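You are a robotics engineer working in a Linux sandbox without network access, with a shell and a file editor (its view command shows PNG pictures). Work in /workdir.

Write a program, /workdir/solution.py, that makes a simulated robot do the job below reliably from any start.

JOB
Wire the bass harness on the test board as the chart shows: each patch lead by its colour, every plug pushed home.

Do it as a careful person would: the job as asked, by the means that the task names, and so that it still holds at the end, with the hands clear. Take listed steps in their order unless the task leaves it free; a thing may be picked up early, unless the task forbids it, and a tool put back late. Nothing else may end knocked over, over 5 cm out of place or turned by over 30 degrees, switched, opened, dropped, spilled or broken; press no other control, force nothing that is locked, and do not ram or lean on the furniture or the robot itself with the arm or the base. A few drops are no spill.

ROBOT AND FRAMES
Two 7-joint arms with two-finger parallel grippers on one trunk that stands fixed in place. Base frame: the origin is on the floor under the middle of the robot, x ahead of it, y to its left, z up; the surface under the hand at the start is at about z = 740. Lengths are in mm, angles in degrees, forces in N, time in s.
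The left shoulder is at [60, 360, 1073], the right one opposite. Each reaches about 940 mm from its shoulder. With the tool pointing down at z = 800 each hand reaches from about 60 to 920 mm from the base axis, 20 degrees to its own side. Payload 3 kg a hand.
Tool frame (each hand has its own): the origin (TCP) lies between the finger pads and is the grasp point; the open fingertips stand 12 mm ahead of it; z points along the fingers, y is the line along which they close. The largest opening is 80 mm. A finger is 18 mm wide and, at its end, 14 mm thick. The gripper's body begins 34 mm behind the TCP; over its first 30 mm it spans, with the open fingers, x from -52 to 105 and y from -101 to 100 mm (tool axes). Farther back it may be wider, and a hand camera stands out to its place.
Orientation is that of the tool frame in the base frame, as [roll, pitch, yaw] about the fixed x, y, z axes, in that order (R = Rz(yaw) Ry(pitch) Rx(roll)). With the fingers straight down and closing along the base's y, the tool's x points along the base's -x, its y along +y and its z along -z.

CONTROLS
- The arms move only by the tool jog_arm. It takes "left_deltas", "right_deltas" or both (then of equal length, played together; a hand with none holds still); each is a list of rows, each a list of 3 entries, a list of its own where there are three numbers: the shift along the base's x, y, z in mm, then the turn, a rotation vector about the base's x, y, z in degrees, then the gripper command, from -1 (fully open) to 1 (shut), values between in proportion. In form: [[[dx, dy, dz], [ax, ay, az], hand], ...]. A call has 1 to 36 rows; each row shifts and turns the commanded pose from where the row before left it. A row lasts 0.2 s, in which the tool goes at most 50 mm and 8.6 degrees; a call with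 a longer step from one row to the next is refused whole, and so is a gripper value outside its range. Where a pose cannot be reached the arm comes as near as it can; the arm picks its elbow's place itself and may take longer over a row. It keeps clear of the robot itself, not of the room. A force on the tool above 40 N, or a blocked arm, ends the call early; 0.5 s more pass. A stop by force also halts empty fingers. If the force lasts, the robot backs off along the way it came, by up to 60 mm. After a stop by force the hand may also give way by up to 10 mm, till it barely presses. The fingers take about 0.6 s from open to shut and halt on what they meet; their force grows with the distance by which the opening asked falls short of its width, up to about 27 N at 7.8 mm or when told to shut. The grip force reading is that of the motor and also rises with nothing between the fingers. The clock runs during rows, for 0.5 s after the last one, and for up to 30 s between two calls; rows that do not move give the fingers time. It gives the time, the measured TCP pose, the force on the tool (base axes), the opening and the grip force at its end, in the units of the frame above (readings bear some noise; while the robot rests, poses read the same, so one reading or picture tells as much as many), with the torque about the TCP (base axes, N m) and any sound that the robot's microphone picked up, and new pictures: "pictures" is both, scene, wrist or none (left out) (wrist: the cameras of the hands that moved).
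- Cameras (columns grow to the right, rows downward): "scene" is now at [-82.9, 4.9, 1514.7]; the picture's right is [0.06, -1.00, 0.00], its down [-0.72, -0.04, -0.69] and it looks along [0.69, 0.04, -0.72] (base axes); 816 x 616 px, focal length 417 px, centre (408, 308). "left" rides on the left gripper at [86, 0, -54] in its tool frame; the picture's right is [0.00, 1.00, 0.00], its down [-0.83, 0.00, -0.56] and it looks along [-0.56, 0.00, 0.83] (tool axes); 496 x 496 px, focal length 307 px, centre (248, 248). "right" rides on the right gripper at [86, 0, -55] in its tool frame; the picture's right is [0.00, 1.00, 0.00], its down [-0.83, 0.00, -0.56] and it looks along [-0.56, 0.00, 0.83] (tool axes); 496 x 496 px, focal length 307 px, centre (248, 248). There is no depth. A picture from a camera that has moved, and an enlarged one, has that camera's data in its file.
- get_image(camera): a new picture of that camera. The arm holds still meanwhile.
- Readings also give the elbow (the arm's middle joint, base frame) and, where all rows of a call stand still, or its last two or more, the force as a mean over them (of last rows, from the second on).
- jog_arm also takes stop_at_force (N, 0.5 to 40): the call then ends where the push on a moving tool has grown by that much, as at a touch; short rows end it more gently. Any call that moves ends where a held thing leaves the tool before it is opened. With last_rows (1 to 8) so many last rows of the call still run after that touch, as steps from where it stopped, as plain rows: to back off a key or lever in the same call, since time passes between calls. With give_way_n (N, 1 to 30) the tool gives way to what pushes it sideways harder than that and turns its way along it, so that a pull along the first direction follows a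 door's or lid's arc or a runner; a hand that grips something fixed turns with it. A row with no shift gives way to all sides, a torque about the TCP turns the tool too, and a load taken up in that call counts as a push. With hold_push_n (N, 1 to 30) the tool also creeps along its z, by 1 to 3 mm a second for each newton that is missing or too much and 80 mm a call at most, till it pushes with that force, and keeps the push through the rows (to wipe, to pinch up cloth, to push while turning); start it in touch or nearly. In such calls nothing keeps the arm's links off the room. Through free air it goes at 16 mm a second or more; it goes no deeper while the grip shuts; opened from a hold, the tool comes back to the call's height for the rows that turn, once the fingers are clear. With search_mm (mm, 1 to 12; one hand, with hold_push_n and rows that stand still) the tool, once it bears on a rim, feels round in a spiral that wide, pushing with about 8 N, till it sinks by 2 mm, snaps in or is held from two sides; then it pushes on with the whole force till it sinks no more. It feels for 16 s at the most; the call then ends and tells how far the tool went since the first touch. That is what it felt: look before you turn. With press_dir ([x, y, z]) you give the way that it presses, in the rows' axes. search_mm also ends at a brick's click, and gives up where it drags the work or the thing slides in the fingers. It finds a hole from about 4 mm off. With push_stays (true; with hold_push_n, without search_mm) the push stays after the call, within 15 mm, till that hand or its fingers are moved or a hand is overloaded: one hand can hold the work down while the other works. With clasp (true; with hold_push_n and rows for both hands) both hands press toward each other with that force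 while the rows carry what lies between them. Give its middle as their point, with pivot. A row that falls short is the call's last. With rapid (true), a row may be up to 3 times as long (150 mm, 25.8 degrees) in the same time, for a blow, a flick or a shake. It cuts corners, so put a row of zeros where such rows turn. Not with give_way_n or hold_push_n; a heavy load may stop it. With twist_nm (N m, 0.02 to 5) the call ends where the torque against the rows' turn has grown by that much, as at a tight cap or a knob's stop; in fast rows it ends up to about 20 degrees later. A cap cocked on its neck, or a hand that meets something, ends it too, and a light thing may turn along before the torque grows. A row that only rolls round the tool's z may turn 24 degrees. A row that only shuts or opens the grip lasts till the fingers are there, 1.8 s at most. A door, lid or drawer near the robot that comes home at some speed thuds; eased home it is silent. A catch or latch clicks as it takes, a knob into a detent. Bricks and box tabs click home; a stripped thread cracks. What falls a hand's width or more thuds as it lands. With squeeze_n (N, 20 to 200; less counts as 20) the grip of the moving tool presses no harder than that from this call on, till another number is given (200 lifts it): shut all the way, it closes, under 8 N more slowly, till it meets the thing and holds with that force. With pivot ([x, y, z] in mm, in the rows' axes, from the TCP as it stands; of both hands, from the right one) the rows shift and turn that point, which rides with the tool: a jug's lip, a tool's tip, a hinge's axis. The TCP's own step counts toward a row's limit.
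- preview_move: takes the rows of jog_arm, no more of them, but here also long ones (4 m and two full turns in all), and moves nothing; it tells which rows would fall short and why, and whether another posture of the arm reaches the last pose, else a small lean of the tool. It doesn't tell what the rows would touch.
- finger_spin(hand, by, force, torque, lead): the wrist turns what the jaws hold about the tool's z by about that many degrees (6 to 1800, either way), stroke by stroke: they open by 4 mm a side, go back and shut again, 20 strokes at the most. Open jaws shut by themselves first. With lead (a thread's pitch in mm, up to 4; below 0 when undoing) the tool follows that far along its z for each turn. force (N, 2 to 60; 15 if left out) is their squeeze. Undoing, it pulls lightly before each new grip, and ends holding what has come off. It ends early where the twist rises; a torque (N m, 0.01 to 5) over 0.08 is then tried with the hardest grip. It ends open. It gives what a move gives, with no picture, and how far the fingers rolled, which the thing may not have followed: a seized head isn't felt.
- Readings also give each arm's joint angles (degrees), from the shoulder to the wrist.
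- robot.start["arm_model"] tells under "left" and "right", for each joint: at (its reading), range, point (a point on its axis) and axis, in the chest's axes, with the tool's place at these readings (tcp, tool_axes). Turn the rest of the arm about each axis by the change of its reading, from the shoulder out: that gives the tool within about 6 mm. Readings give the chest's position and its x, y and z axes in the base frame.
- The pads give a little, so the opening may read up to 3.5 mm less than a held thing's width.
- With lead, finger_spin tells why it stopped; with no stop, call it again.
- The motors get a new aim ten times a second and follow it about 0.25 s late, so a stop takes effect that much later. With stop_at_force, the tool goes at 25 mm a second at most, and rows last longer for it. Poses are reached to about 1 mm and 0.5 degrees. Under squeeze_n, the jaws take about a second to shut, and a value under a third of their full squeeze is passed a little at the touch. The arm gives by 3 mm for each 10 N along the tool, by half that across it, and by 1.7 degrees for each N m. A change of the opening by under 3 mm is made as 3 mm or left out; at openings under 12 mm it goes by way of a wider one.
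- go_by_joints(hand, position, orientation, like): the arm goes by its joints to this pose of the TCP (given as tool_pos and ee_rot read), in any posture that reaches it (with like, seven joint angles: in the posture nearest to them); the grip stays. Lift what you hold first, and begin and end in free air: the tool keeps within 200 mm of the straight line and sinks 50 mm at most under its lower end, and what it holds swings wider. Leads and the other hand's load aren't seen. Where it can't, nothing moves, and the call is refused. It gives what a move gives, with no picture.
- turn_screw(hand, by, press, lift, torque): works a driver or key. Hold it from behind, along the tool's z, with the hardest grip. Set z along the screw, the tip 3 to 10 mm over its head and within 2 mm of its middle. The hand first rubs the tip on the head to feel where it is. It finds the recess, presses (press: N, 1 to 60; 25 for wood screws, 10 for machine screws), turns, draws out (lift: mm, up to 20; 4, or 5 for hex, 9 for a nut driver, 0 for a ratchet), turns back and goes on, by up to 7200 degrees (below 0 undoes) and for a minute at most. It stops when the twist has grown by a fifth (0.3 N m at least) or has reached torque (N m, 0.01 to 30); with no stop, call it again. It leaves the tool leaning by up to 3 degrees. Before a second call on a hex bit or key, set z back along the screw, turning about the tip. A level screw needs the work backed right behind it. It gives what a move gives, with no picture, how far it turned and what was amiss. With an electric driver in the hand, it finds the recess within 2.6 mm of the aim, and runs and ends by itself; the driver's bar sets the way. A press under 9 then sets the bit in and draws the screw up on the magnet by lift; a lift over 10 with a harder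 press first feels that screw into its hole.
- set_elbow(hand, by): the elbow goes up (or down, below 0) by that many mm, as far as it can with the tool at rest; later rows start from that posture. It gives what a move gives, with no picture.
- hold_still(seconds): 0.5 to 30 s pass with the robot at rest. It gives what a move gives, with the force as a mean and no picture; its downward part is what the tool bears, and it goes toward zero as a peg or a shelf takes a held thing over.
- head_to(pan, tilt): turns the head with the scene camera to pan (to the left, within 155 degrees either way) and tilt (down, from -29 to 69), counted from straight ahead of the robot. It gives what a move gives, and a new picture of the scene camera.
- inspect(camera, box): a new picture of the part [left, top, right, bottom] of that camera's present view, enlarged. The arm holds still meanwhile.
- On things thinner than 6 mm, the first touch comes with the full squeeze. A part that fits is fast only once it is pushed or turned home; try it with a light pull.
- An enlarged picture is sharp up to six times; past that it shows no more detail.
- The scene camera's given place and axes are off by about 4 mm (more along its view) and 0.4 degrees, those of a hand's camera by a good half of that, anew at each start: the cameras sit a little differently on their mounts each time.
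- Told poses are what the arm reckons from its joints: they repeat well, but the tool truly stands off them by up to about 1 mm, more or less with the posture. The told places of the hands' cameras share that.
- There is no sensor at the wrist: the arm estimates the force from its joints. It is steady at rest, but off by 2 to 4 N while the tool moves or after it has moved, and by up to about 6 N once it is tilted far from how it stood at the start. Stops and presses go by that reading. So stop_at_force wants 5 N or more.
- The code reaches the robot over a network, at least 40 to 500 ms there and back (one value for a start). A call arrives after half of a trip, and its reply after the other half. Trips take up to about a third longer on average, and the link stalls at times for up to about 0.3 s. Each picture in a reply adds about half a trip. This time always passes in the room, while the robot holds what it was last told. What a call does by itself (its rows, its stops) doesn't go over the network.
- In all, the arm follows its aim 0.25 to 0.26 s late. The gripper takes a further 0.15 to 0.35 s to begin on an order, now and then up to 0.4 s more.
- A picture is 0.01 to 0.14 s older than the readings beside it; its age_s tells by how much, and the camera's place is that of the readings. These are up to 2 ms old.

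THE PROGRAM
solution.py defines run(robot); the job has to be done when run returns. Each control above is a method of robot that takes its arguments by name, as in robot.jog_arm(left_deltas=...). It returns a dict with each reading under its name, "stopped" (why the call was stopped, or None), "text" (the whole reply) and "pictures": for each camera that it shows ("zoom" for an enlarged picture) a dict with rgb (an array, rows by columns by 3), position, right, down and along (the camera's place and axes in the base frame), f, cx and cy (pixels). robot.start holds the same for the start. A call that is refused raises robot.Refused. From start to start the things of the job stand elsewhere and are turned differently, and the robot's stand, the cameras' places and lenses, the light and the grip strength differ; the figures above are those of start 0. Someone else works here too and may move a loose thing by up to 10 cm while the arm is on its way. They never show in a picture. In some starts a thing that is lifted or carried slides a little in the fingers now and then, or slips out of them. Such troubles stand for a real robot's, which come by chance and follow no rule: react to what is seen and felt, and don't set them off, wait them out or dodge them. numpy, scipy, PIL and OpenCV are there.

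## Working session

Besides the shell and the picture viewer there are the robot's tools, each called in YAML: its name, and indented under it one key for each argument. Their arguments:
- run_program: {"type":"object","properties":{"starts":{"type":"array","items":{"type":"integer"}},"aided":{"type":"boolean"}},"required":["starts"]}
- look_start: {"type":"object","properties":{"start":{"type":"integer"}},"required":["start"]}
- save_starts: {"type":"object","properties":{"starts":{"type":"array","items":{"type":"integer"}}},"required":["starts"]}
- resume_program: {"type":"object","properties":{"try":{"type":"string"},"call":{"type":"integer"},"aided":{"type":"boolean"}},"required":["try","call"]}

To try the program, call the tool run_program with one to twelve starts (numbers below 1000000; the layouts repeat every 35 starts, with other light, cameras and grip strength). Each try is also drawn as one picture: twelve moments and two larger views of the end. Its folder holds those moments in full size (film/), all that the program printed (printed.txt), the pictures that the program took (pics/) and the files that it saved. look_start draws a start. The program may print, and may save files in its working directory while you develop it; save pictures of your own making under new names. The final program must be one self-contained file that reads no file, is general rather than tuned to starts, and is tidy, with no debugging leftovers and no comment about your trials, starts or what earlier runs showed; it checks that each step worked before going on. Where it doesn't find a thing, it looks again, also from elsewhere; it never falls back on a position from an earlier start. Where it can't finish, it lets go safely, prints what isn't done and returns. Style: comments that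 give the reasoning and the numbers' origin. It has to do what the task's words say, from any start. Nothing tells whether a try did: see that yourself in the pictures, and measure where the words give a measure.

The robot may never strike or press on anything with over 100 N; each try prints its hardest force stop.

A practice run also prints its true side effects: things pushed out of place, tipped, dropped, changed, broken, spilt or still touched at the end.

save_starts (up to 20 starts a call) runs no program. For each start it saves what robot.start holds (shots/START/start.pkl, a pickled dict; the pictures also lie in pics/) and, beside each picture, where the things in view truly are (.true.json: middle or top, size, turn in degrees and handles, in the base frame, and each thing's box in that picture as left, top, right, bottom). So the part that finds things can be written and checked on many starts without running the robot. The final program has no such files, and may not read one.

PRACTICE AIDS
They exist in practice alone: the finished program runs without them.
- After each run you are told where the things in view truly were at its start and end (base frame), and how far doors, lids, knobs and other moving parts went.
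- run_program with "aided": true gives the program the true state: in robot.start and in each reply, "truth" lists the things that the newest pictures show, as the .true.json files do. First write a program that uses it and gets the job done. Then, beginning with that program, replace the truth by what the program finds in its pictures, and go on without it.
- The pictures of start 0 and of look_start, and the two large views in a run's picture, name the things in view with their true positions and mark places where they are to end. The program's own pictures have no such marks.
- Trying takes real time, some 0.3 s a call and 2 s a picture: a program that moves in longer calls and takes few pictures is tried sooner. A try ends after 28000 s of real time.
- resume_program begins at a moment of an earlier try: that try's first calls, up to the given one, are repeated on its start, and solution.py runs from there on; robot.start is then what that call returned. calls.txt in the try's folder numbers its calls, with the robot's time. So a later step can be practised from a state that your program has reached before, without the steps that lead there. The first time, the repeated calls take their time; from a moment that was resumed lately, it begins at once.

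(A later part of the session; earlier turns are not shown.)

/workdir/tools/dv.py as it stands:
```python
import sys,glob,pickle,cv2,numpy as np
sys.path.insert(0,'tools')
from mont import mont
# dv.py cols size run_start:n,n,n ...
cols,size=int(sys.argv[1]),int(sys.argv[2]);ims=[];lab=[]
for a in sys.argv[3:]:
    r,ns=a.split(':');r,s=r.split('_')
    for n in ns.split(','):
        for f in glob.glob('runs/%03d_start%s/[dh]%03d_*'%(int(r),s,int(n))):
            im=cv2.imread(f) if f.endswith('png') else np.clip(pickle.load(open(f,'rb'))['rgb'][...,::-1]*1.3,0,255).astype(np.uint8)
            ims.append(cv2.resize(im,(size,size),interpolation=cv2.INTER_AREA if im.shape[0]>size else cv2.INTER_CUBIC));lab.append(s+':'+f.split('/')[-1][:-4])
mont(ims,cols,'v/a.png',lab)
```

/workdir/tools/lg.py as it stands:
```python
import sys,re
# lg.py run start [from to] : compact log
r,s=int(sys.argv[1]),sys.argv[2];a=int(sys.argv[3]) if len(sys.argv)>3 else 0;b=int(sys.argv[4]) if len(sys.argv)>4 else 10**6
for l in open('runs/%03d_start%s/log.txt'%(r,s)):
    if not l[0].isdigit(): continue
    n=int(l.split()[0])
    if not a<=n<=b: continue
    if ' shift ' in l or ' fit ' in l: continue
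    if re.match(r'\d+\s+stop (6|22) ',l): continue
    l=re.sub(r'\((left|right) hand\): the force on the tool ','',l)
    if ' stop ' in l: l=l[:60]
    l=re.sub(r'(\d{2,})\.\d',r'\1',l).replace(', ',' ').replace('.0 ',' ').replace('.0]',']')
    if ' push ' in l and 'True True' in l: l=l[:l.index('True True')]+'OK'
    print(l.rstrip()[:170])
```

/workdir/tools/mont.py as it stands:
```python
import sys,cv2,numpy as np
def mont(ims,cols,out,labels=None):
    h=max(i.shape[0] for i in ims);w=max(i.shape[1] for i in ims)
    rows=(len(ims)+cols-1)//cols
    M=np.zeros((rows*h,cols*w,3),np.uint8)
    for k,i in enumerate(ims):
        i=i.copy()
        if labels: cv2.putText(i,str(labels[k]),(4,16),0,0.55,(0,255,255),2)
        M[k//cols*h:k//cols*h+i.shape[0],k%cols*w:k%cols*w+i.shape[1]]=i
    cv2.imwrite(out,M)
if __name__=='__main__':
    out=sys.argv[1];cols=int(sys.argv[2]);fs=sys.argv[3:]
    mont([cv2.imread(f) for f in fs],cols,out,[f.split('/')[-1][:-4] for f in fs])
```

```bash
cd /workdir; cat src/p3_leads.py src/p5_arm.py
```

```text
# ==== Finding the leads =========================================================================

@dataclass
class Plug:
    place: np.ndarray                           # middle of the barrel
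    yaw: float                                  # where the pin points
    score: float = 0.0

    def at(self, ahead):
        return self.place + np.multiply.outer(ahead, heading(self.yaw))


@dataclass
class Lead:
    plugs: list = field(default_factory=list)
    cord: np.ndarray = field(default_factory=lambda: np.zeros((0, 3)))      # points of its middle line
    run: np.ndarray = field(default_factory=lambda: np.zeros(0))            # their way to the nearer of these plugs
    gaps: np.ndarray = field(default_factory=lambda: np.zeros((0, 3)))      # covered points: x, y and way

    def course(self, k):
        """The cord's direction at its point k, toward the nearer plug."""
        near = np.linalg.norm(self.cord - self.cord[k], axis=1) < 10
        offsets = self.cord[near] - self.cord[near].mean(0)
        line = np.linalg.svd(offsets)[2][0]
        return -line if (offsets @ line) @ self.run[near] > 0 else line

    def points(self):
        """Points along all of the lead."""
        return np.vstack([self.cord] + [plug.at(np.arange(-24.0, 29, 2)) for plug in self.plugs])

    def open_loop(self):
        """Whether the legs lie well apart, so that a pinch takes one alone. A loop that stands
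        on edge would be creased by it."""
        legs = [self.cord[abs(self.run - run) < 4, :2] for run in (100, 130)]
        return len(self.plugs) == 2 and all(len(leg) and np.linalg.norm(np.ptp(leg, axis=0)) > 22 for leg in legs)

    def burden(self, other):
        """How likely another lead is to come along if this one is lifted: it slides off near the
        plugs, but not near the middle. Mere touching counts less than lying on top."""
        tree = spatial.cKDTree(np.vstack([other.points()[:, :2], [[1e4, 1e4]]]))
        covered = self.gaps[tree.query(self.gaps[:, :2])[0] < 2, 2]
        touched = self.run[tree.query(self.cord[:, :2])[0] < 5]
        return max(covered.max(initial=0), 0.3 * touched.max(initial=0))


class TopView:
    """A picture laid out on a level plane at 1 mm a pixel, with a map for each colour that is
    near 1 on that lead and near 0 elsewhere."""

    def __init__(self, view, box, z=TABLE + 4, blocks=()):
        self.view = view
        self.grid = level_grid(*box, z)
        self.valid = view.sees(self.grid)
        log = cv2.GaussianBlur(log_of(view.sample(self.grid)), (0, 0), 0.7)
        if self.valid.any():
            log -= np.median(log[self.valid], 0)        # most of it is the grey table
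        self.light = log.mean(-1)
        self.maps = {colour: self.narrow(tint, 0.0) for colour, tint in tints(log).items()}
        # White stands out in all three channels from the table near by, which may lie in shade.
        pale = log.min(-1)
        nearby = cv2.medianBlur(np.clip(np.where(self.valid, pale, 0) * 100 + 160, 0, 255).astype(np.uint8), 41)
        self.maps["white"] = self.narrow(pale, (nearby.astype(np.float32) - 160) / 100) / 0.4
        # The blocks on the board have white print and a green battery.
        beside = view.sample(self.grid, view.uncovered(blocks)) > 0.99
        for colour in ("white", "green"):
            self.maps[colour] *= beside

    def narrow(self, image, floor):
        """Keeps what rises over the floor and is narrower than 19 mm: plugs and cords, but not
        furniture or patches of light."""
        broad = cv2.morphologyEx(np.where(self.valid, image, np.float32(9)), cv2.MORPH_OPEN, disc(19))
        return np.where(self.valid, np.maximum(image - np.maximum(broad, floor), 0), 0)

    def value(self, image, points):
        """A map's value where these points of space appear in it."""
        camera, sight = self.view.place, np.asarray(points, float) - self.view.place
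        on_plane = camera + sight * (self.grid[0, 0, 2] - camera[2]) / np.minimum(sight[..., 2:], -1e-3)
        return read(image, (on_plane - self.grid[0, 0])[..., 1::-1])

    def holds(self, points):
        """Whether all these points lie well inside the plane's part that was laid out."""
        return ((points > self.grid[8, 8]) & (points < self.grid[-9, -9]))[:, :2].all()

    def others(self, colour):
        return np.maximum.reduce([self.maps[other] for other in COLOURS if other != colour])

    def plugs(self, colour, most=2):
        """The likeliest plugs: a filled barrel with bare flanks and a black boot behind it."""
        image = self.maps[colour]
        solid = cv2.GaussianBlur(cv2.morphologyEx(image, cv2.MORPH_OPEN, disc(7)), (0, 0), 2)
        peaks = np.argwhere((solid >= cv2.dilate(solid, disc(11))) & (solid > 0.2))
        peaks = sorted(map(tuple, peaks), key=lambda peak: -solid[peak])[:14]
        found = []
        for peak in peaks:
            level = float(solid[peak])
            plug = Plug(self.grid[peak], 0.0)
            for shifts, yaws in ((np.arange(-12, 13, 2.0), np.arange(-180, 180, 10.0)),
                                 (np.arange(-2, 2.1, 0.5), np.arange(-8, 9, 2.0))):
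                plug = self.best_plug(image, level, plug.place, shifts, plug.yaw + yaws)
            plug.score *= min(1.0, 0.5 + level)
            found.append(plug)
        plugs = []
        for plug in sorted(found, key=lambda plug: -plug.score):
            apart = all(np.linalg.norm(plug.at(np.array([-9.0, 0, 9]))[:, None] - other.at(np.array([-9.0, 0, 9])),
                                       axis=-1).min() > 8 for other in plugs)
            if plug.score > 0.8 and apart and len(plugs) < most and self.holds(plug.at(np.array([-21.0, 0, 12]))):
                plugs.append(plug)
        return plugs

    def best_plug(self, image, level, place, shifts, yaws):
        ahead, aside = heading(yaws)[:, None, None, None], heading(yaws + 90)[:, None, None, None]
        place = np.array([*place[:2], self.grid[0, 0, 2]])
        places = place + shifts[:, None, None] * ahead + shifts[:, None] / 3 * aside

        def patch(image, along, across):
            along, across = (a.reshape(-1, 1) for a in np.meshgrid(along, across))
            return self.value(image, places[..., None, :] + (along * ahead + across * aside)[:, :, None])

        def filled(along, across):
            return np.clip(patch(image, along, across) / level, 0, 1).mean(-1)

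        barrel = np.arange(-12, 13, 3.0)
        around = patch(self.light, (16, 19, 22), (-9, 9)).mean(-1), patch(self.light, (-16, -19, -22), (-9, 9)).mean(-1)
        boot = np.clip(np.maximum(*around) - patch(self.light, (-17, -18.5, -20), (-1, 1)).mean(-1), 0, 0.8) / 0.8
        score = (0.7 * filled(barrel, (-4, -2, 0, 2, 4)) - 0.5 * filled(barrel, (-8.5, 8.5))
                 - 0.2 * filled((17, 19), (-3, 0, 3)) + 0.3 * boot + 0.15 * filled((-27, -30, -33), (0,)))
        k = np.unravel_index(score.argmax(), score.shape)
        return Plug(places[k], float(wrap(yaws[k[0]])), float(score[k]))

    def cord_points(self, colour, plugs):
        """Points 2 mm apart on the ridges of a colour's map, outside the plugs."""
        image = cv2.GaussianBlur(self.maps[colour], (0, 0), 0.8)
        level = np.mean([self.value(image, plug.place) for plug in plugs]) if plugs else 1.0
        points = self.grid[(image > max(0.16, 0.27 * level)) & (image > 0.8 * cv2.dilate(image, disc(5)))]
        for plug in plugs:
            points = points[np.linalg.norm((points[:, None] - plug.at(np.arange(-12.0, 27, 2)))[..., :2], axis=-1).min(1) > 9]
        if len(points) == 0:
            return points
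        tree = spatial.cKDTree(points)
        points = np.array([points[near].mean(0) for near in tree.query_ball_point(points, 2.9)])
        return points[np.unique(np.rint(points / 2), axis=0, return_index=True)[1]]

    def lead(self, colour, more=()):
        """A lead's plugs and the cord that hangs together with them. With `more` top views from
        other places, the cord's height is measured; without, it is taken to lie on the table."""
        plugs = self.plugs(colour)
        points = self.cord_points(colour, plugs)
        if more and len(points):
            points = self.raise_cord(colour, points, more)
        return follow_cord(plugs, points)

    def raise_cord(self, colour, points, more):
        """Slides each point along its line of sight to where the other views show the cord too."""
        heights = TABLE + CORD_R + np.arange(0.0, 112, 2)
        sight = points - self.view.place
        tries = self.view.place + sight[:, None] * ((heights - self.view.place[2]) / sight[:, 2:])[..., None]
        own = np.maximum(self.value(self.maps[colour], points), 0.2)[:, None]
        match = np.mean([np.where(top.view.sees(tries), np.minimum(top.value(top.maps[colour], tries) / own, 1.2), 0.4)
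                         for top in more], 0)
        match = np.array([match[near].mean(0) for near in spatial.cKDTree(points).query_ball_point(points, 6)])
        best = (match - 0.002 * (heights - TABLE)).argmax(1)    # in doubt, the lower
        return tries[np.arange(len(points)), best]


def follow_cord(plugs, points):
    """Walks from the plugs' boots along the points. It may jump 20 mm, which takes it under a
    plug or cord that lies across, but jumps cost extra, so it doesn't cut across the loop."""
    if not plugs or len(points) < 3:
        return Lead(plugs)
    nodes = np.vstack([plug.at(-BARREL_HALF - BOOT) for plug in plugs] + [points])
    a, b = spatial.cKDTree(nodes).query_pairs(20, output_type="ndarray").T
    step = np.linalg.norm(nodes[a] - nodes[b], axis=1)
    cost = sparse.csr_matrix((step + 0.3 * np.maximum(step - 4, 0) ** 2 + 1e-3, (a, b)), (len(nodes),) * 2)
    paid, before, _ = sparse.csgraph.dijkstra(cost, False, range(len(plugs)), True, min_only=True)
    run, gaps = np.where(np.isfinite(paid), 0.0, np.inf), []
    for node in np.argsort(paid):
        if before[node] >= 0:
            jump = np.linalg.norm(nodes[node] - nodes[before[node]])
            run[node] = run[before[node]] + jump
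            if jump > 4.5:
                gaps += [[*point[:2], run[node]] for point in np.linspace(nodes[node], nodes[before[node]], int(jump))[1:-1]]
    keep = (run > 0) & (run < CORD_LONG)
    return Lead(plugs, nodes[keep], run[keep], np.reshape(gaps, (-1, 3)))


# ==== One arm ===================================================================================

def pose_of(place, yaw=0.0, pitch=0.0, roll=0.0):
    """Poses are six numbers: the TCP's place, then the angles that tool_axes takes."""
    return np.array([*place, yaw, pitch, roll], float)


def moved(pose, shift):
    return pose + np.r_[shift, 0, 0, 0]


def raised(pose, by):
    return moved(pose, [0, 0, by])


def on_tool(pose, points):
    """Base coordinates of points given in the tool frame."""
    return pose[:3] + np.asarray(points, float) @ tool_axes(*pose[3:]).T


def tip_drop(pitch):
    """How far the lowest edge of the fingertips lies under the TCP."""
    return FINGER_END * np.cos(np.radians(pitch)) + FINGER_HALF * abs(np.sin(np.radians(pitch)))


def lattice(x0, x1, y0, y1, z0, z1, step):
    axes = [np.linspace(a, b, int((b - a) // step) + 2) for a, b in ((x0, x1), (y0, y1), (z0, z1))]
    return np.stack(np.meshgrid(*axes), -1).reshape(-1, 3)


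BODY_POINTS = np.vstack([lattice(*part, 22 if part[4] > -200 else 60) for part in HAND_PARTS])


def finger_points(opening):
    rings = [finger_corners(opening, side).reshape(3, 8, 3) for side in (-1, 1)]
    return np.vstack([(ring[k] + share * (ring[k + 1] - ring[k]))
                      for ring in rings for k in (0, 1) for share in (0, 0.5, 1)])


class Arm:
    """The robot's rows are steps from the pose last commanded, so this class keeps that pose."""

    def __init__(self, robot, hand):
        self.robot, self.hand = robot, hand
        self.side = 1 if hand == "left" else -1
        self.shoulder = np.array([60.0, 360.0 * self.side, 1073.0])     # task description
        self.home = pose_of([400, 515 * self.side, 1060])   # leaves the table in the head camera's view
        self.reply = robot.start
        self.aim = np.zeros(6)
        self.aim = self.pose()
        self.opening = 80.0
        self.camera_error = None                # true place of its camera less the told one, tool axes
        self.set_down_at = self.aim             # where what it holds goes if a step fails

    # ---- readings
    def pose(self):
        axes = Rotation.from_euler("xyz", self.reply[self.hand + "_ee_rot"], degrees=True).as_matrix()
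        yaw, roll, pitch = Rotation.from_matrix(axes @ np.diag([-1.0, 1, -1])).as_euler("ZXY", degrees=True)
        return pose_of(self.reply[self.hand + "_tool_pos"], self.aim[3] + wrap(yaw - self.aim[3]), -pitch, roll)

    def width(self):
        return self.reply[self.hand + "_grip_width"]

    def force(self):
        return np.array(self.reply.get(self.hand + "_mean force", self.reply[self.hand + "_force"]), float)

    def parked(self):
        return abs(self.aim - self.home).max() < 3

    def holds(self):
        """Shut fingers read 0 when empty; the pads give, so the 4 mm cord reads about 2."""
        return self.opening == 0 and self.width() > 0.7

    def heard(self, sound):
        return any(line.startswith("heard") and sound in line for line in self.reply["text"].splitlines())

    # ---- reach
    def limits(self, pose):
        """How much is left at a pose of the arm's length, in mm, and of its last joint's range,
        in degrees. The wrist's middle lies 207 mm behind the TCP and 88 mm aside, and gets 715 mm
        from the shoulder at most; the joint turns 119 degrees outward and 209 inward (arm_model)."""
        axes = tool_axes(*pose[3:])
        flange = pose[:3] - 207 * axes[:, 2] - self.shoulder
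        out = flange - axes[:, 2] * (flange @ axes[:, 2])
        out /= np.linalg.norm(out)
        twist = np.degrees(np.arctan2(-out @ axes[:, 1], -out @ axes[:, 0]))
        expected = pose[3] - np.degrees(np.arctan2(flange[1], flange[0]))
        twist = self.side * (expected + wrap(twist - expected))
        return 705 - np.linalg.norm(flange - 88 * out), min(107 - twist, twist + 195)

    def slack(self, pose):
        """How easily a pose is reached; negative if it isn't, or lies far across the trunk."""
        length, twist = self.limits(pose)
        return min(length, 3 * twist, 2 * (self.side * pose[1] + 300))

    def within_reach(self, pose):
        """The pose, drawn level toward the shoulder as far as the arm's length demands."""
        inward = (self.shoulder - pose[:3]) * [1, 1, 0]
        nearer = (moved(pose, share * inward) for share in np.arange(0, 0.5, 0.01))
        return next((each for each in nearer if self.limits(each)[0] > 5), pose)

    # ---- moving
    def jog(self, rows, **options):
        options.setdefault("pictures", "none")
        self.reply = self.robot.jog_arm(**{self.hand + "_deltas": rows}, **options)
        if self.reply["stopped"]:
            DEBUG(None, "stop", options.get("stop_at_force"), len(rows), self.reply["stopped"][15:75], self.reply["stopped"][75:135])
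            self.aim = self.pose()
        return self.reply["stopped"]

    def rows_to(self, pose, step):
        """Rows for a straight move of at most `step` mm and 8 degrees each."""
        start, way = self.aim, pose - self.aim
        count = int(max(np.linalg.norm(way[:3]) / step, abs(way[3:]).sum() / 8)) + 1
        rows = []
        for k in range(count):
            a, b = start + way * k / count, start + way * (k + 1) / count
            turn = Rotation.from_matrix(tool_axes(*b[3:]) @ tool_axes(*a[3:]).T).as_rotvec(degrees=True)
            rows.append([(b - a)[:3].tolist(), turn.tolist(), 1 - self.opening / 40])
        self.aim = pose.copy()
        return rows

    def still(self, count):
        return [[[0, 0, 0], [0, 0, 0], 1 - self.opening / 40]] * count

    def move(self, *poses, step=40.0, rest=1, **options):
        """Goes through the poses; returns why it was stopped, or None."""
        rows = [row for pose in poses for row in self.rows_to(pose, step)] + self.still(rest)
        for k in range(0, len(rows), 36):
            if self.jog(rows[k:k + 36], **options):
                return self.reply["stopped"]
        return None

    def miss(self):
        return np.linalg.norm((self.pose() - self.aim)[:3])

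    def go(self, *poses, **options):
        """A move through free air, which has to arrive. After a stop under load the commanded
        pose is known to a few mm only; the miss in free air sets that right."""
        stopped = self.move(*poses, **options)
        if not stopped and self.miss() > 2.5:
            stopped = self.jog(self.still(3))   # it may just be late
        if not stopped and self.miss() > 2.5:
            DEBUG(None, "resync", self.aim, self.pose() - self.aim, self.force(), self.reply[self.hand + "_joint angles"])
            self.aim = self.pose()
            stopped = self.move(poses[-1], **{**options, "rest": 3})
        if stopped:
            raise Failed(f"the {self.hand} arm met with a force")
        if self.miss() > 6:
            DEBUG(None, "short", self.aim, self.pose(), self.force(), self.reply[self.hand + "_joint angles"])
            self.aim = self.pose()
            raise Failed(f"the {self.hand} arm didn't reach its aim")

    def untwist(self):
        """Brings the arm home in its starting posture, if the shoulder has swung round."""
        joints = self.reply[self.hand + "_joint angles"]
        if max(abs(joints[0]), abs(joints[2])) > 110:
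            self.move(self.within_reach(raised(self.aim, max(self.home[2] + 50 - self.aim[2], 0))))
            self.reply = self.robot.go_by_joints(
                hand=self.hand, position=self.home[:3].tolist(), like=list(self.robot.start[self.hand + "_joint angles"]),
                orientation=Rotation.from_matrix(tool_axes(*self.home[3:])).as_euler("xyz", degrees=True).tolist())
            DEBUG(None, "untwist", joints, self.reply[self.hand + "_joint angles"])
            self.aim = self.home
            self.aim = self.pose()

    def settle(self, pose):
        """The joints stick a little, so the arm stops up to 1 mm off its aim. Aiming past the
        pose by most of the miss halves that."""
        for _ in range(3):
            miss = pose - self.pose()
            if abs(miss[1:3]).max() < 0.35 and abs(miss[3:]).max() < 0.6:
                break
            self.go(self.aim + 0.7 * miss, rest=1)

    def grip(self, opening):
        self.opening, self.set_down_at = opening, self.aim
        if self.jog(self.still(5)):             # a jolt at the table halts the fingers halfway
            self.jog(self.still(5))

    # ---- looking
    def view(self, picture, hidden=()):
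        pose = self.pose()
        shift = 0.0 if self.camera_error is None else tool_axes(*pose[3:]) @ self.camera_error
        return View(picture, shift, [*hidden, *self.own_parts()])

    def own_parts(self):
        """The fingers and the hand's body, with a margin, as they cover the hand's picture."""
        pose, width = self.pose(), self.width()
        fingers = [np.vstack([finger_corners(width + more, side) + [0, 0, 1.5] for more in (-3, 5)]) for side in (-1, 1)]
        return [on_tool(pose, part) for part in fingers + [corners(-24, 34, -101, 101, -40, -31)]]

    def look(self, hidden=()):
        return self.view(self.robot.get_image(camera=self.hand)["pictures"][self.hand], hidden)

    def zoom(self, points, hidden=()):
        """An enlarged picture that holds these points. The camera's data come from the task
        description, which is close enough to choose the part."""
        pose = self.pose()
        right, down, along = np.array([[0, 1, 0], [-0.83, 0, -0.56], [-0.56, 0, 0.83]]) @ tool_axes(*pose[3:]).T
        whole = View(dict(rgb=np.zeros((496, 496, 3)), position=on_tool(pose, [86, 0, -54]),
                          right=right, down=down, along=along, f=307, cx=248, cy=248))
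        reply = self.robot.inspect(camera=self.hand, box=zoom_box(whole, points))
        return self.view(reply["pictures"]["zoom"], hidden)


def zoom_box(view, points):
    """A box of the picture's own shape round these points; six times is as sharp as it gets."""
    size = np.array(view.rgb.shape[1::-1])
    pixels = np.clip(view.project(points).reshape(-1, 2), 0, size)
    half = size / 2 * np.clip(((np.ptp(pixels, axis=0) + 12) / size).max(), 1 / 6, 1)
    middle = np.clip((pixels.min(0) + pixels.max(0)) / 2, half, size - half)
    return [int(a) for a in np.rint(np.r_[middle - half, middle + half])]
```

```bash
cd /workdir; cat src/p1_model.py src/debug.py tools/build.sh; tail -30 solution.py
```

```text
"""Wire the bass harness on the test board as its chart shows.

The head camera finds the board, the chart and the leads, and the wiring is read off the chart.
Then, lead by lead in the chart's order:
  1. The lead is lifted by the middle of its cord till both plugs hang free, and is laid down
     before its sockets while the hand draws back, so that both plugs point at the board.
  2. Each plug is taken by its barrel, measured in the fingers, set before its socket (measured
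     by the same hand camera) and pushed in till it snaps.
At the end every socket is looked at once more.

Lengths are in mm, angles in degrees, places in the base frame. On the board, u runs forward
from the plane of the sockets and v to the left from the middle of their row.
"""
import itertools
from dataclasses import dataclass, field

import cv2
import numpy as np
from scipy import sparse, spatial
from scipy.spatial.transform import Rotation

HANDS = ("left", "right")
COLOURS = ("red", "white", "blue", "green")     # in the order of the chart's list

# ---- Sizes of the things, as measured in camera pictures ---------------------------------------
TABLE = 740.0                                   # height of the table top (task description)
TABLE_FRONT = -245.0                            # u of its front edge
SOCKET_V = (218.0, 130.0, 54.0, 18.0, -18.0, -54.0, -130.0, -218.0)     # left to right
SOCKET_UP = 40.0                                # their axes over the table
RING_R = 7.5                                    # the metal ring round each socket
BASE = (-5, 88, -266, 266, 16)                  # u from, to, v from, to, height
BLOCKS = ((0, 50, 186, 250, 77),                # battery
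          (0, 48, 104, 156, 66), (9, 35, 80, 180, 84),          # neck pickup: box, bar
          (0, 72, -78, 78, 62), (33, 57, -58, 58, 80),          # preamp: box, knobs
          (0, 48, -156, -104, 66), (9, 35, -180, -80, 84),      # bridge pickup: box, bar
          (0, 50, -250, -186, 70))              # output jack
CHART_WIDE, CHART_HIGH, CHART_LEAN = 420.0, 302.0, 30.0         # the printed face
CHART_DEEP = 173.0                              # its wedge-shaped stand
TERMINAL_X = (-167.0, -99.5, -44.5, -15.0, 15.0, 44.5, 99.5, 167.0)     # dots of the diagram
TERMINAL_Y = 191.0                              # and their height along the face
BARREL_R, BARREL_HALF = 5.5, 14.0               # the coloured part of a plug
RIM_R = 6.0                                     # its outline at the ends
BOOT, BOOT_R = 9.0, 3.8                         # the black sleeve behind it
PIN = {"red": 9.5, "white": 14.0, "blue": 14.0, "green": 14.0}
CORD_R, CORD_LONG = 2.0, 340.0

# ---- The hand, in its tool frame (task description; the split into parts from pictures) --------
FINGER_END, FINGER_HALF, FINGER_THICK = 12.0, 9.0, 14.0
PAD_X, PAD_THICK, PAD_TIP, PAD_REAR = 9.0, 9.15, 9.15, -5.35    # a finger's dark pad, as drawn
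HAND_PARTS = ((-24, 32, -101, 101, -100, -34),  # body: x from, to, y from, to, z from, to
              (-53, -24, -17, 17, -86, -48),    # box opposite the camera
              (32, 110, -14, 14, -90, -50),     # camera on its bracket
              (-55, 55, -55, 55, -260, -100))   # wrist


class Failed(Exception):
    """A step didn't work; the text says which."""


def heading(angle):
    """The level unit vector at this angle from the base's x."""
    a = np.radians(angle)
    return np.stack([np.cos(a), np.sin(a), np.zeros_like(a)], -1)


def wrap(angle):
    return (angle + 180.0) % 360.0 - 180.0


def corners(x0, x1, y0, y1, z0, z1):
    return np.array(list(itertools.product((x0, x1), (y0, y1), (z0, z1))), float)


def tool_axes(yaw, pitch=0.0, roll=0.0):
    """The tool's axes as columns. At zero the fingers point down and close along y, with the
    camera on the robot's side; pitch swings the fingers forward, roll to the left."""
    turn = Rotation.from_euler("ZXY", [yaw, roll, -pitch], degrees=True)
    return turn.as_matrix() @ np.diag([-1.0, 1.0, -1.0])


@dataclass
class Frame:
    """A place on the table and a direction: the board's or the chart's own coordinates."""
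    x: float
    y: float
    yaw: float

    def axes(self):
        return np.array([heading(self.yaw), heading(self.yaw + 90), [0, 0, 1]])

    def to_base(self, local):
        return np.asarray(local, float) @ self.axes() + [self.x, self.y, TABLE]

    def to_local(self, point):
        return (np.asarray(point, float) - [self.x, self.y, TABLE]) @ self.axes().T


def socket_place(board, socket):
    return board.to_base([0, SOCKET_V[socket], SOCKET_UP])


def chart_point(chart, right, up):
    """A point of the chart's face, counted from the middle of its lower edge."""
    lean = np.radians(CHART_LEAN)
    right, up = np.broadcast_arrays(right, up)
    return chart.to_base(np.stack([up * np.sin(lean), -right, up * np.cos(lean)], -1))


def block_corners(board):
    return [board.to_base(corners(*block[:4], BASE[4], block[4])) for block in BLOCKS]


def chart_corners(chart):
    """The chart's stand, with 8 mm to spare."""
    half, top = CHART_WIDE / 2 + 8, CHART_HIGH * np.cos(np.radians(CHART_LEAN)) + 8
    return chart.to_base(np.vstack([corners(-8, CHART_DEEP, -half, half, 0, 0),
                                    corners(CHART_DEEP - 30, CHART_DEEP, -half, half, top, top)]))


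def clearance(points, board, chart):
    """How far each point stays from the board and the chart; zero inside them."""
    local = board.to_local(points)
    gap = np.full(local.shape[:-1], np.inf)
    for u0, u1, v0, v1, top in (BASE,) + BLOCKS:
        outside = np.maximum(np.maximum([u0, v0, -99] - local, local - [u1, v1, top]), 0)
        gap = np.minimum(gap, np.linalg.norm(outside, axis=-1))
    u, v, z = np.moveaxis(chart.to_local(points), -1, 0)
    lean = np.radians(CHART_LEAN)
    to_chart = np.maximum.reduce([z * np.sin(lean) - u * np.cos(lean), abs(v) - CHART_WIDE / 2,
                                  z - CHART_HIGH * np.cos(lean), u - CHART_DEEP])
    # The chart is placed by the head camera alone, whose error is some 10 mm at that distance.
    return np.minimum(gap, np.maximum(to_chart - 12, 0))


def finger_corners(opening, side):
    """A convex hull round one finger, which thickens outward toward the hand's body."""
    w = opening / 2
    hull = np.vstack([corners(-9.5, 9.5, w, w + FINGER_THICK, FINGER_END, FINGER_END),
                      corners(-10, 10, w, w + 17, -10, -10),
                      corners(-13, 13, w + 8, w + 36, -34, -34)])
    return hull * [1, side, 1]


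import pickle as _pk
_N=[0]
def DEBUG(job,*a,**k):
    f=lambda x:(np.round(x,1).tolist() if isinstance(x,(np.ndarray,float,np.floating)) else (x[:60] if isinstance(x,str) else x))
    _N[0]+=1
    with open('log.txt','a') as o: print(_N[0],'t%d'%max(m.reply['t'] for m in job.arms) if job else '  ',*[f(x) for x in a],file=o)
    if 'top' in k:
        top=k['top'];im=top.view.sample(top.grid)[...,::-1];im=im*(110/np.median(im[top.valid]));im[~top.valid]*=.4
        im=np.ascontiguousarray(np.clip(im,0,255).astype(np.uint8)[::-1,::-1]);o=top.grid[-1,-1];cam=top.view.place
        def px(p):
            p=cam+(p-cam)*(o[2]-cam[2])/(p[2]-cam[2]);return (int(round(o[1]-p[1])),int(round(o[0]-p[0])))
        if 'lead' in k:
            L=k['lead']
            for p in L.cord: cv2.circle(im,px(p),0,(255,0,255) if p[2]<TABLE+7 else (0,255,255),-1)
            for g in L.gaps: cv2.circle(im,px(np.r_[g[:2],744]),0,(255,255,255),-1)
            for p in L.plugs: cv2.arrowedLine(im,px(p.at(14.)),px(p.at(44.)),(0,255,255),1,tipLength=.3)
            if 'k' in k:
                for p in footprint(a[2],a[3])[::3]: cv2.circle(im,px(p),0,(0,0,0),-1)
        cv2.imwrite('d%03d_%s.png'%(_N[0],a[0].split()[0]),im)
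    if 'view' in k:
        m=k['arm'];v=k['view']
        _pk.dump(dict(rgb=v.rgb.astype(np.uint8),position=v.place,right=v.axes[0],down=v.axes[1],along=v.axes[2],f=v.f,cx=v.centre[0]+.5,cy=v.centre[1]+.5,pose=m.pose(),width=m.width(),colour=k['colour'],args=a,board=(job.board.x,job.board.y,job.board.yaw)),open('h%03d_%s.pkl'%(_N[0],a[0]),'wb'))
    if job and max(m.reply['t'] for m in job.arms)>TMAX and a[0]=='TROUBLE': raise Failed('debug time cap')
TMAX=1500
#!/bin/bash
# build.sh [out] [final]
cd /workdir
if [ "$2" = final ]; then cat src/p[0-9]*.py | grep -v '^ *DEBUG(' > $1; else cat src/p[0-9]*.py src/debug.py > ${1:-solution.py}; fi
import pickle as _pk
_N=[0]
def DEBUG(job,*a,**k):
    f=lambda x:(np.round(x,1).tolist() if isinstance(x,(np.ndarray,float,np.floating)) else (x[:60] if isinstance(x,str) else x))
    _N[0]+=1
    with open('log.txt','a') as o: print(_N[0],'t%d'%max(m.reply['t'] for m in job.arms) if job else '  ',*[f(x) for x in a],file=o)
    if 'top' in k:
        top=k['top'];im=top.view.sample(top.grid)[...,::-1];im=im*(110/np.median(im[top.valid]));im[~top.valid]*=.4
        im=np.ascontiguousarray(np.clip(im,0,255).astype(np.uint8)[::-1,::-1]);o=top.grid[-1,-1];cam=top.view.place
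        def px(p):
            p=cam+(p-cam)*(o[2]-cam[2])/(p[2]-cam[2]);return (int(round(o[1]-p[1])),int(round(o[0]-p[0])))
        if 'lead' in k:
            L=k['lead']
            for p in L.cord: cv2.circle(im,px(p),0,(255,0,255) if p[2]<TABLE+7 else (0,255,255),-1)
            for g in L.gaps: cv2.circle(im,px(np.r_[g[:2],744]),0,(255,255,255),-1)
            for p in L.plugs: cv2.arrowedLine(im,px(p.at(14.)),px(p.at(44.)),(0,255,255),1,tipLength=.3)
            if 'k' in k:
                for p in footprint(a[2],a[3])[::3]: cv2.circle(im,px(p),0,(0,0,0),-1)
        cv2.imwrite('d%03d_%s.png'%(_N[0],a[0].split()[0]),im)
    if 'view' in k:
        m=k['arm'];v=k['view']
        _pk.dump(dict(rgb=v.rgb.astype(np.uint8),position=v.place,right=v.axes[0],down=v.axes[1],along=v.axes[2],f=v.f,cx=v.centre[0]+.5,cy=v.centre[1]+.5,pose=m.pose(),width=m.width(),colour=k['colour'],args=a,board=(job.board.x,job.board.y,job.board.yaw)),open('h%03d_%s.pkl'%(_N[0],a[0]),'wb'))
    if job and max(m.reply['t'] for m in job.arms)>TMAX and a[0]=='TROUBLE': raise Failed('debug time cap')
TMAX=1500

_w=Job.wire
def _wire(self,colour):
    _w(self,colour); raise Failed('experiment over')
Job.wire=_wire
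TMAX=450
```

```bash
cd /workdir; ls runs/ | tail -12; ls runs/021*; python3 tools/lg.py 21 9 | head -70
```

```text
019_start54
019_start55
019_start61
019_start62
019_start64
019_start66
019_start67
019_start69
020_start1
020_start5
020_start9
021_start9
calls.txt
d001_lead.png
d010_lead.png
d019_lead.png
d020_pinch.png
d023_plugs.png
d028_lead.png
d030_hover.png
d036_lead.png
d046_lead.png
d047_pinch.png
d051_plugs.png
d052_lead.png
d054_hover.png
d058_plugs.png
d060_hover.png
d066_plugs.png
d068_hover.png
film
film.png
h007_check.pkl
h016_check.pkl
h033_check.pkl
h042_check.pkl
h063_held.pkl
h071_held.pkl
log.txt
pics
printed.txt
solution.py
1 t183 lead red 2 193 163 False {'white': (np.float64(0.0) np.float64(0.0)) 'blue': (np.fl False
2 t183 no grip None 117 False 9.6
3 t183 no grip None 121 False 9.6
4 t191 part left [554 77 756 -102 -35 0] [-0.4 0.7 0 -0.3 0.1 0.2]
5    stop 10 33 9 changed by as much as w as asked; the comm
6 t194 TROUBLE the left arm met with a force
7 t202 check [0 2]
10 t215 lead red 2 192 156 False {'white': (np.float64(0.0) np.float64(0.0)) 'blue': (np.fl False
11 t215 no grip None 102 False 9.6
12 t215 no grip None 117 False 9.6
13 t222 part left [554 75 756 -102 -35 0] [-0.1 0.7 0.2 0.2 -0.1 0]
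14    stop 10 33 7 changed by as much as w as asked; the com
15 t224 TROUBLE the left arm met with a force
16 t232 check [0 2]
19 t245 lead red 2 169 198 False {'white': (np.float64(0.0) np.float64(0.0)) 'blue': (np.fl False
20 t245 pinch whole left [435 109 752 -18 0 0] 22 100 [703 329 1019 -90 -0 0]
21 t257 pinched 2.2 [0.4 0 -3.5 0.1 0.2 0]
22    resync [435 110 1064 -18 0 0] [0.4 -0.3 -2.5 0.1 0.1 0] [-1.3 -0.8 -1] [13 -16 18 137 6.2 58 10]
23 t296 plugs red [-134 277 -38 9.3] [-131 290 -12 8.1]
24 t296 no grip 0 43 False 9.6
25 t296 no grip 0 57 True 9.6
26 t296 no grip 2 43 False 9.6
27 t296 no grip 2 57 True 9.6
28 t308 lead red 2 21 10 False {'white': (np.float64(0.0) np.float64(0.0)) 'blue': (np.fl None
29 t308 grip None left 0 15 23 0 25 341
30 t314 hover 69
32 t319 TROUBLE the fingers missed the red plug
33 t327 check [0 2]
36 t340 lead red 2 209 169 False {'white': (np.float64(0.0) np.float64(0.0)) 'blue': (np.fl False
37 t340 no grip None 112 False 9.6
38 t340 no grip None 88 False 9.6
39 t348 part left [560 254 756 -110 -35 0] [0.7 -0.5 -0.3 0 -0.2 0.1]
40    stop 10 33 7 changed by as much as w as asked; the com
41 t350 TROUBLE the left arm met with a force
42 t358 check [0 2]
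45    resync [479 342 988 50 -21 0] [-0.6 2 -1.7 0.1 0.4 0.3] [0.4 -1 1.3] [7.2 -7.6 -10 138 14 64 38]
46 t374 lead red 2 173 169 False {'white': (np.float64(0.0) np.float64(0.0)) 'blue': (np.fl False
47 t374 pinch whole left [493 299 752 -36 0 0] 22 59 [763 329 1060 -90 -0 0]
49 t386 pinched 3 [0.2 0.2 0.6 -0.2 -0.3 0.3]
50    resync [487 329 772 -90 -0 0] [-0.3 -0.2 2.6 0.1 -0.2 0.3] [-0.7 -1.4 0.6] [2.2 19 1.2 149 -3.3 10 -83]
51 t424 plugs red
52 t435 lead red 2 197 164 False {'white': (np.float64(0.0) np.float64(0.0)) 'blue': (np.fl False
53 t435 grip None left 0 15 23 0 25 355
54 t442 hover 90
56 t450 hang 170 100 left
57    resync [481 258 1165 -78 15 -0.1] [0.2 -0.8 -3 0 0 0] [0.7 -1 -0.1] [7.6 -26 0.4 133 15 68 -75]
58 t488 plugs red [-153 174 -24 11] [-107 107 -24 11]
59 t488 grip 0 left 0 15 23 0 25 301
60 t492 hover 108
63 t502 held [3.5 -0 -8] 0.6 10
65 t510 push 0 OK
66 t518 plugs red [-113 79 14 11]
67 t518 grip 2 left 0 15 23 0 25 167
68 t523 hover 129
71 t533 held [2.3 -0.1 -8.1] 0.1 10
73 t541 push 2 OK
```

```bash
cd /workdir; python3 tools/dv.py 3 500 21_9:1,10,19,36,46,52; cat runs/021_start9/calls.txt | sed -n 1,30p | cut -c1-260
```

```text
1 3.0 s jog_arm
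2 5.7 s jog_arm
3 5.8 s get_image
4 5.9 s inspect
5 7.8 s inspect
6 12.4 s jog_arm
7 12.4 s inspect
8 15.3 s jog_arm
9 15.4 s inspect
10 19.1 s jog_arm
11 23.4 s jog_arm
12 23.5 s inspect
13 26.4 s jog_arm
14 26.4 s inspect
15 29.9 s jog_arm
16 30.0 s get_image
17 30.5 s inspect
18 32.0 s inspect
19 36.0 s jog_arm
20 36.1 s get_image
21 37.8 s jog_arm
22 37.8 s get_image
23 39.5 s jog_arm
24 39.6 s get_image
25 43.3 s jog_arm
26 43.4 s get_image
27 43.9 s inspect
28 45.2 s inspect
29 48.8 s jog_arm
30 48.8 s get_image
```

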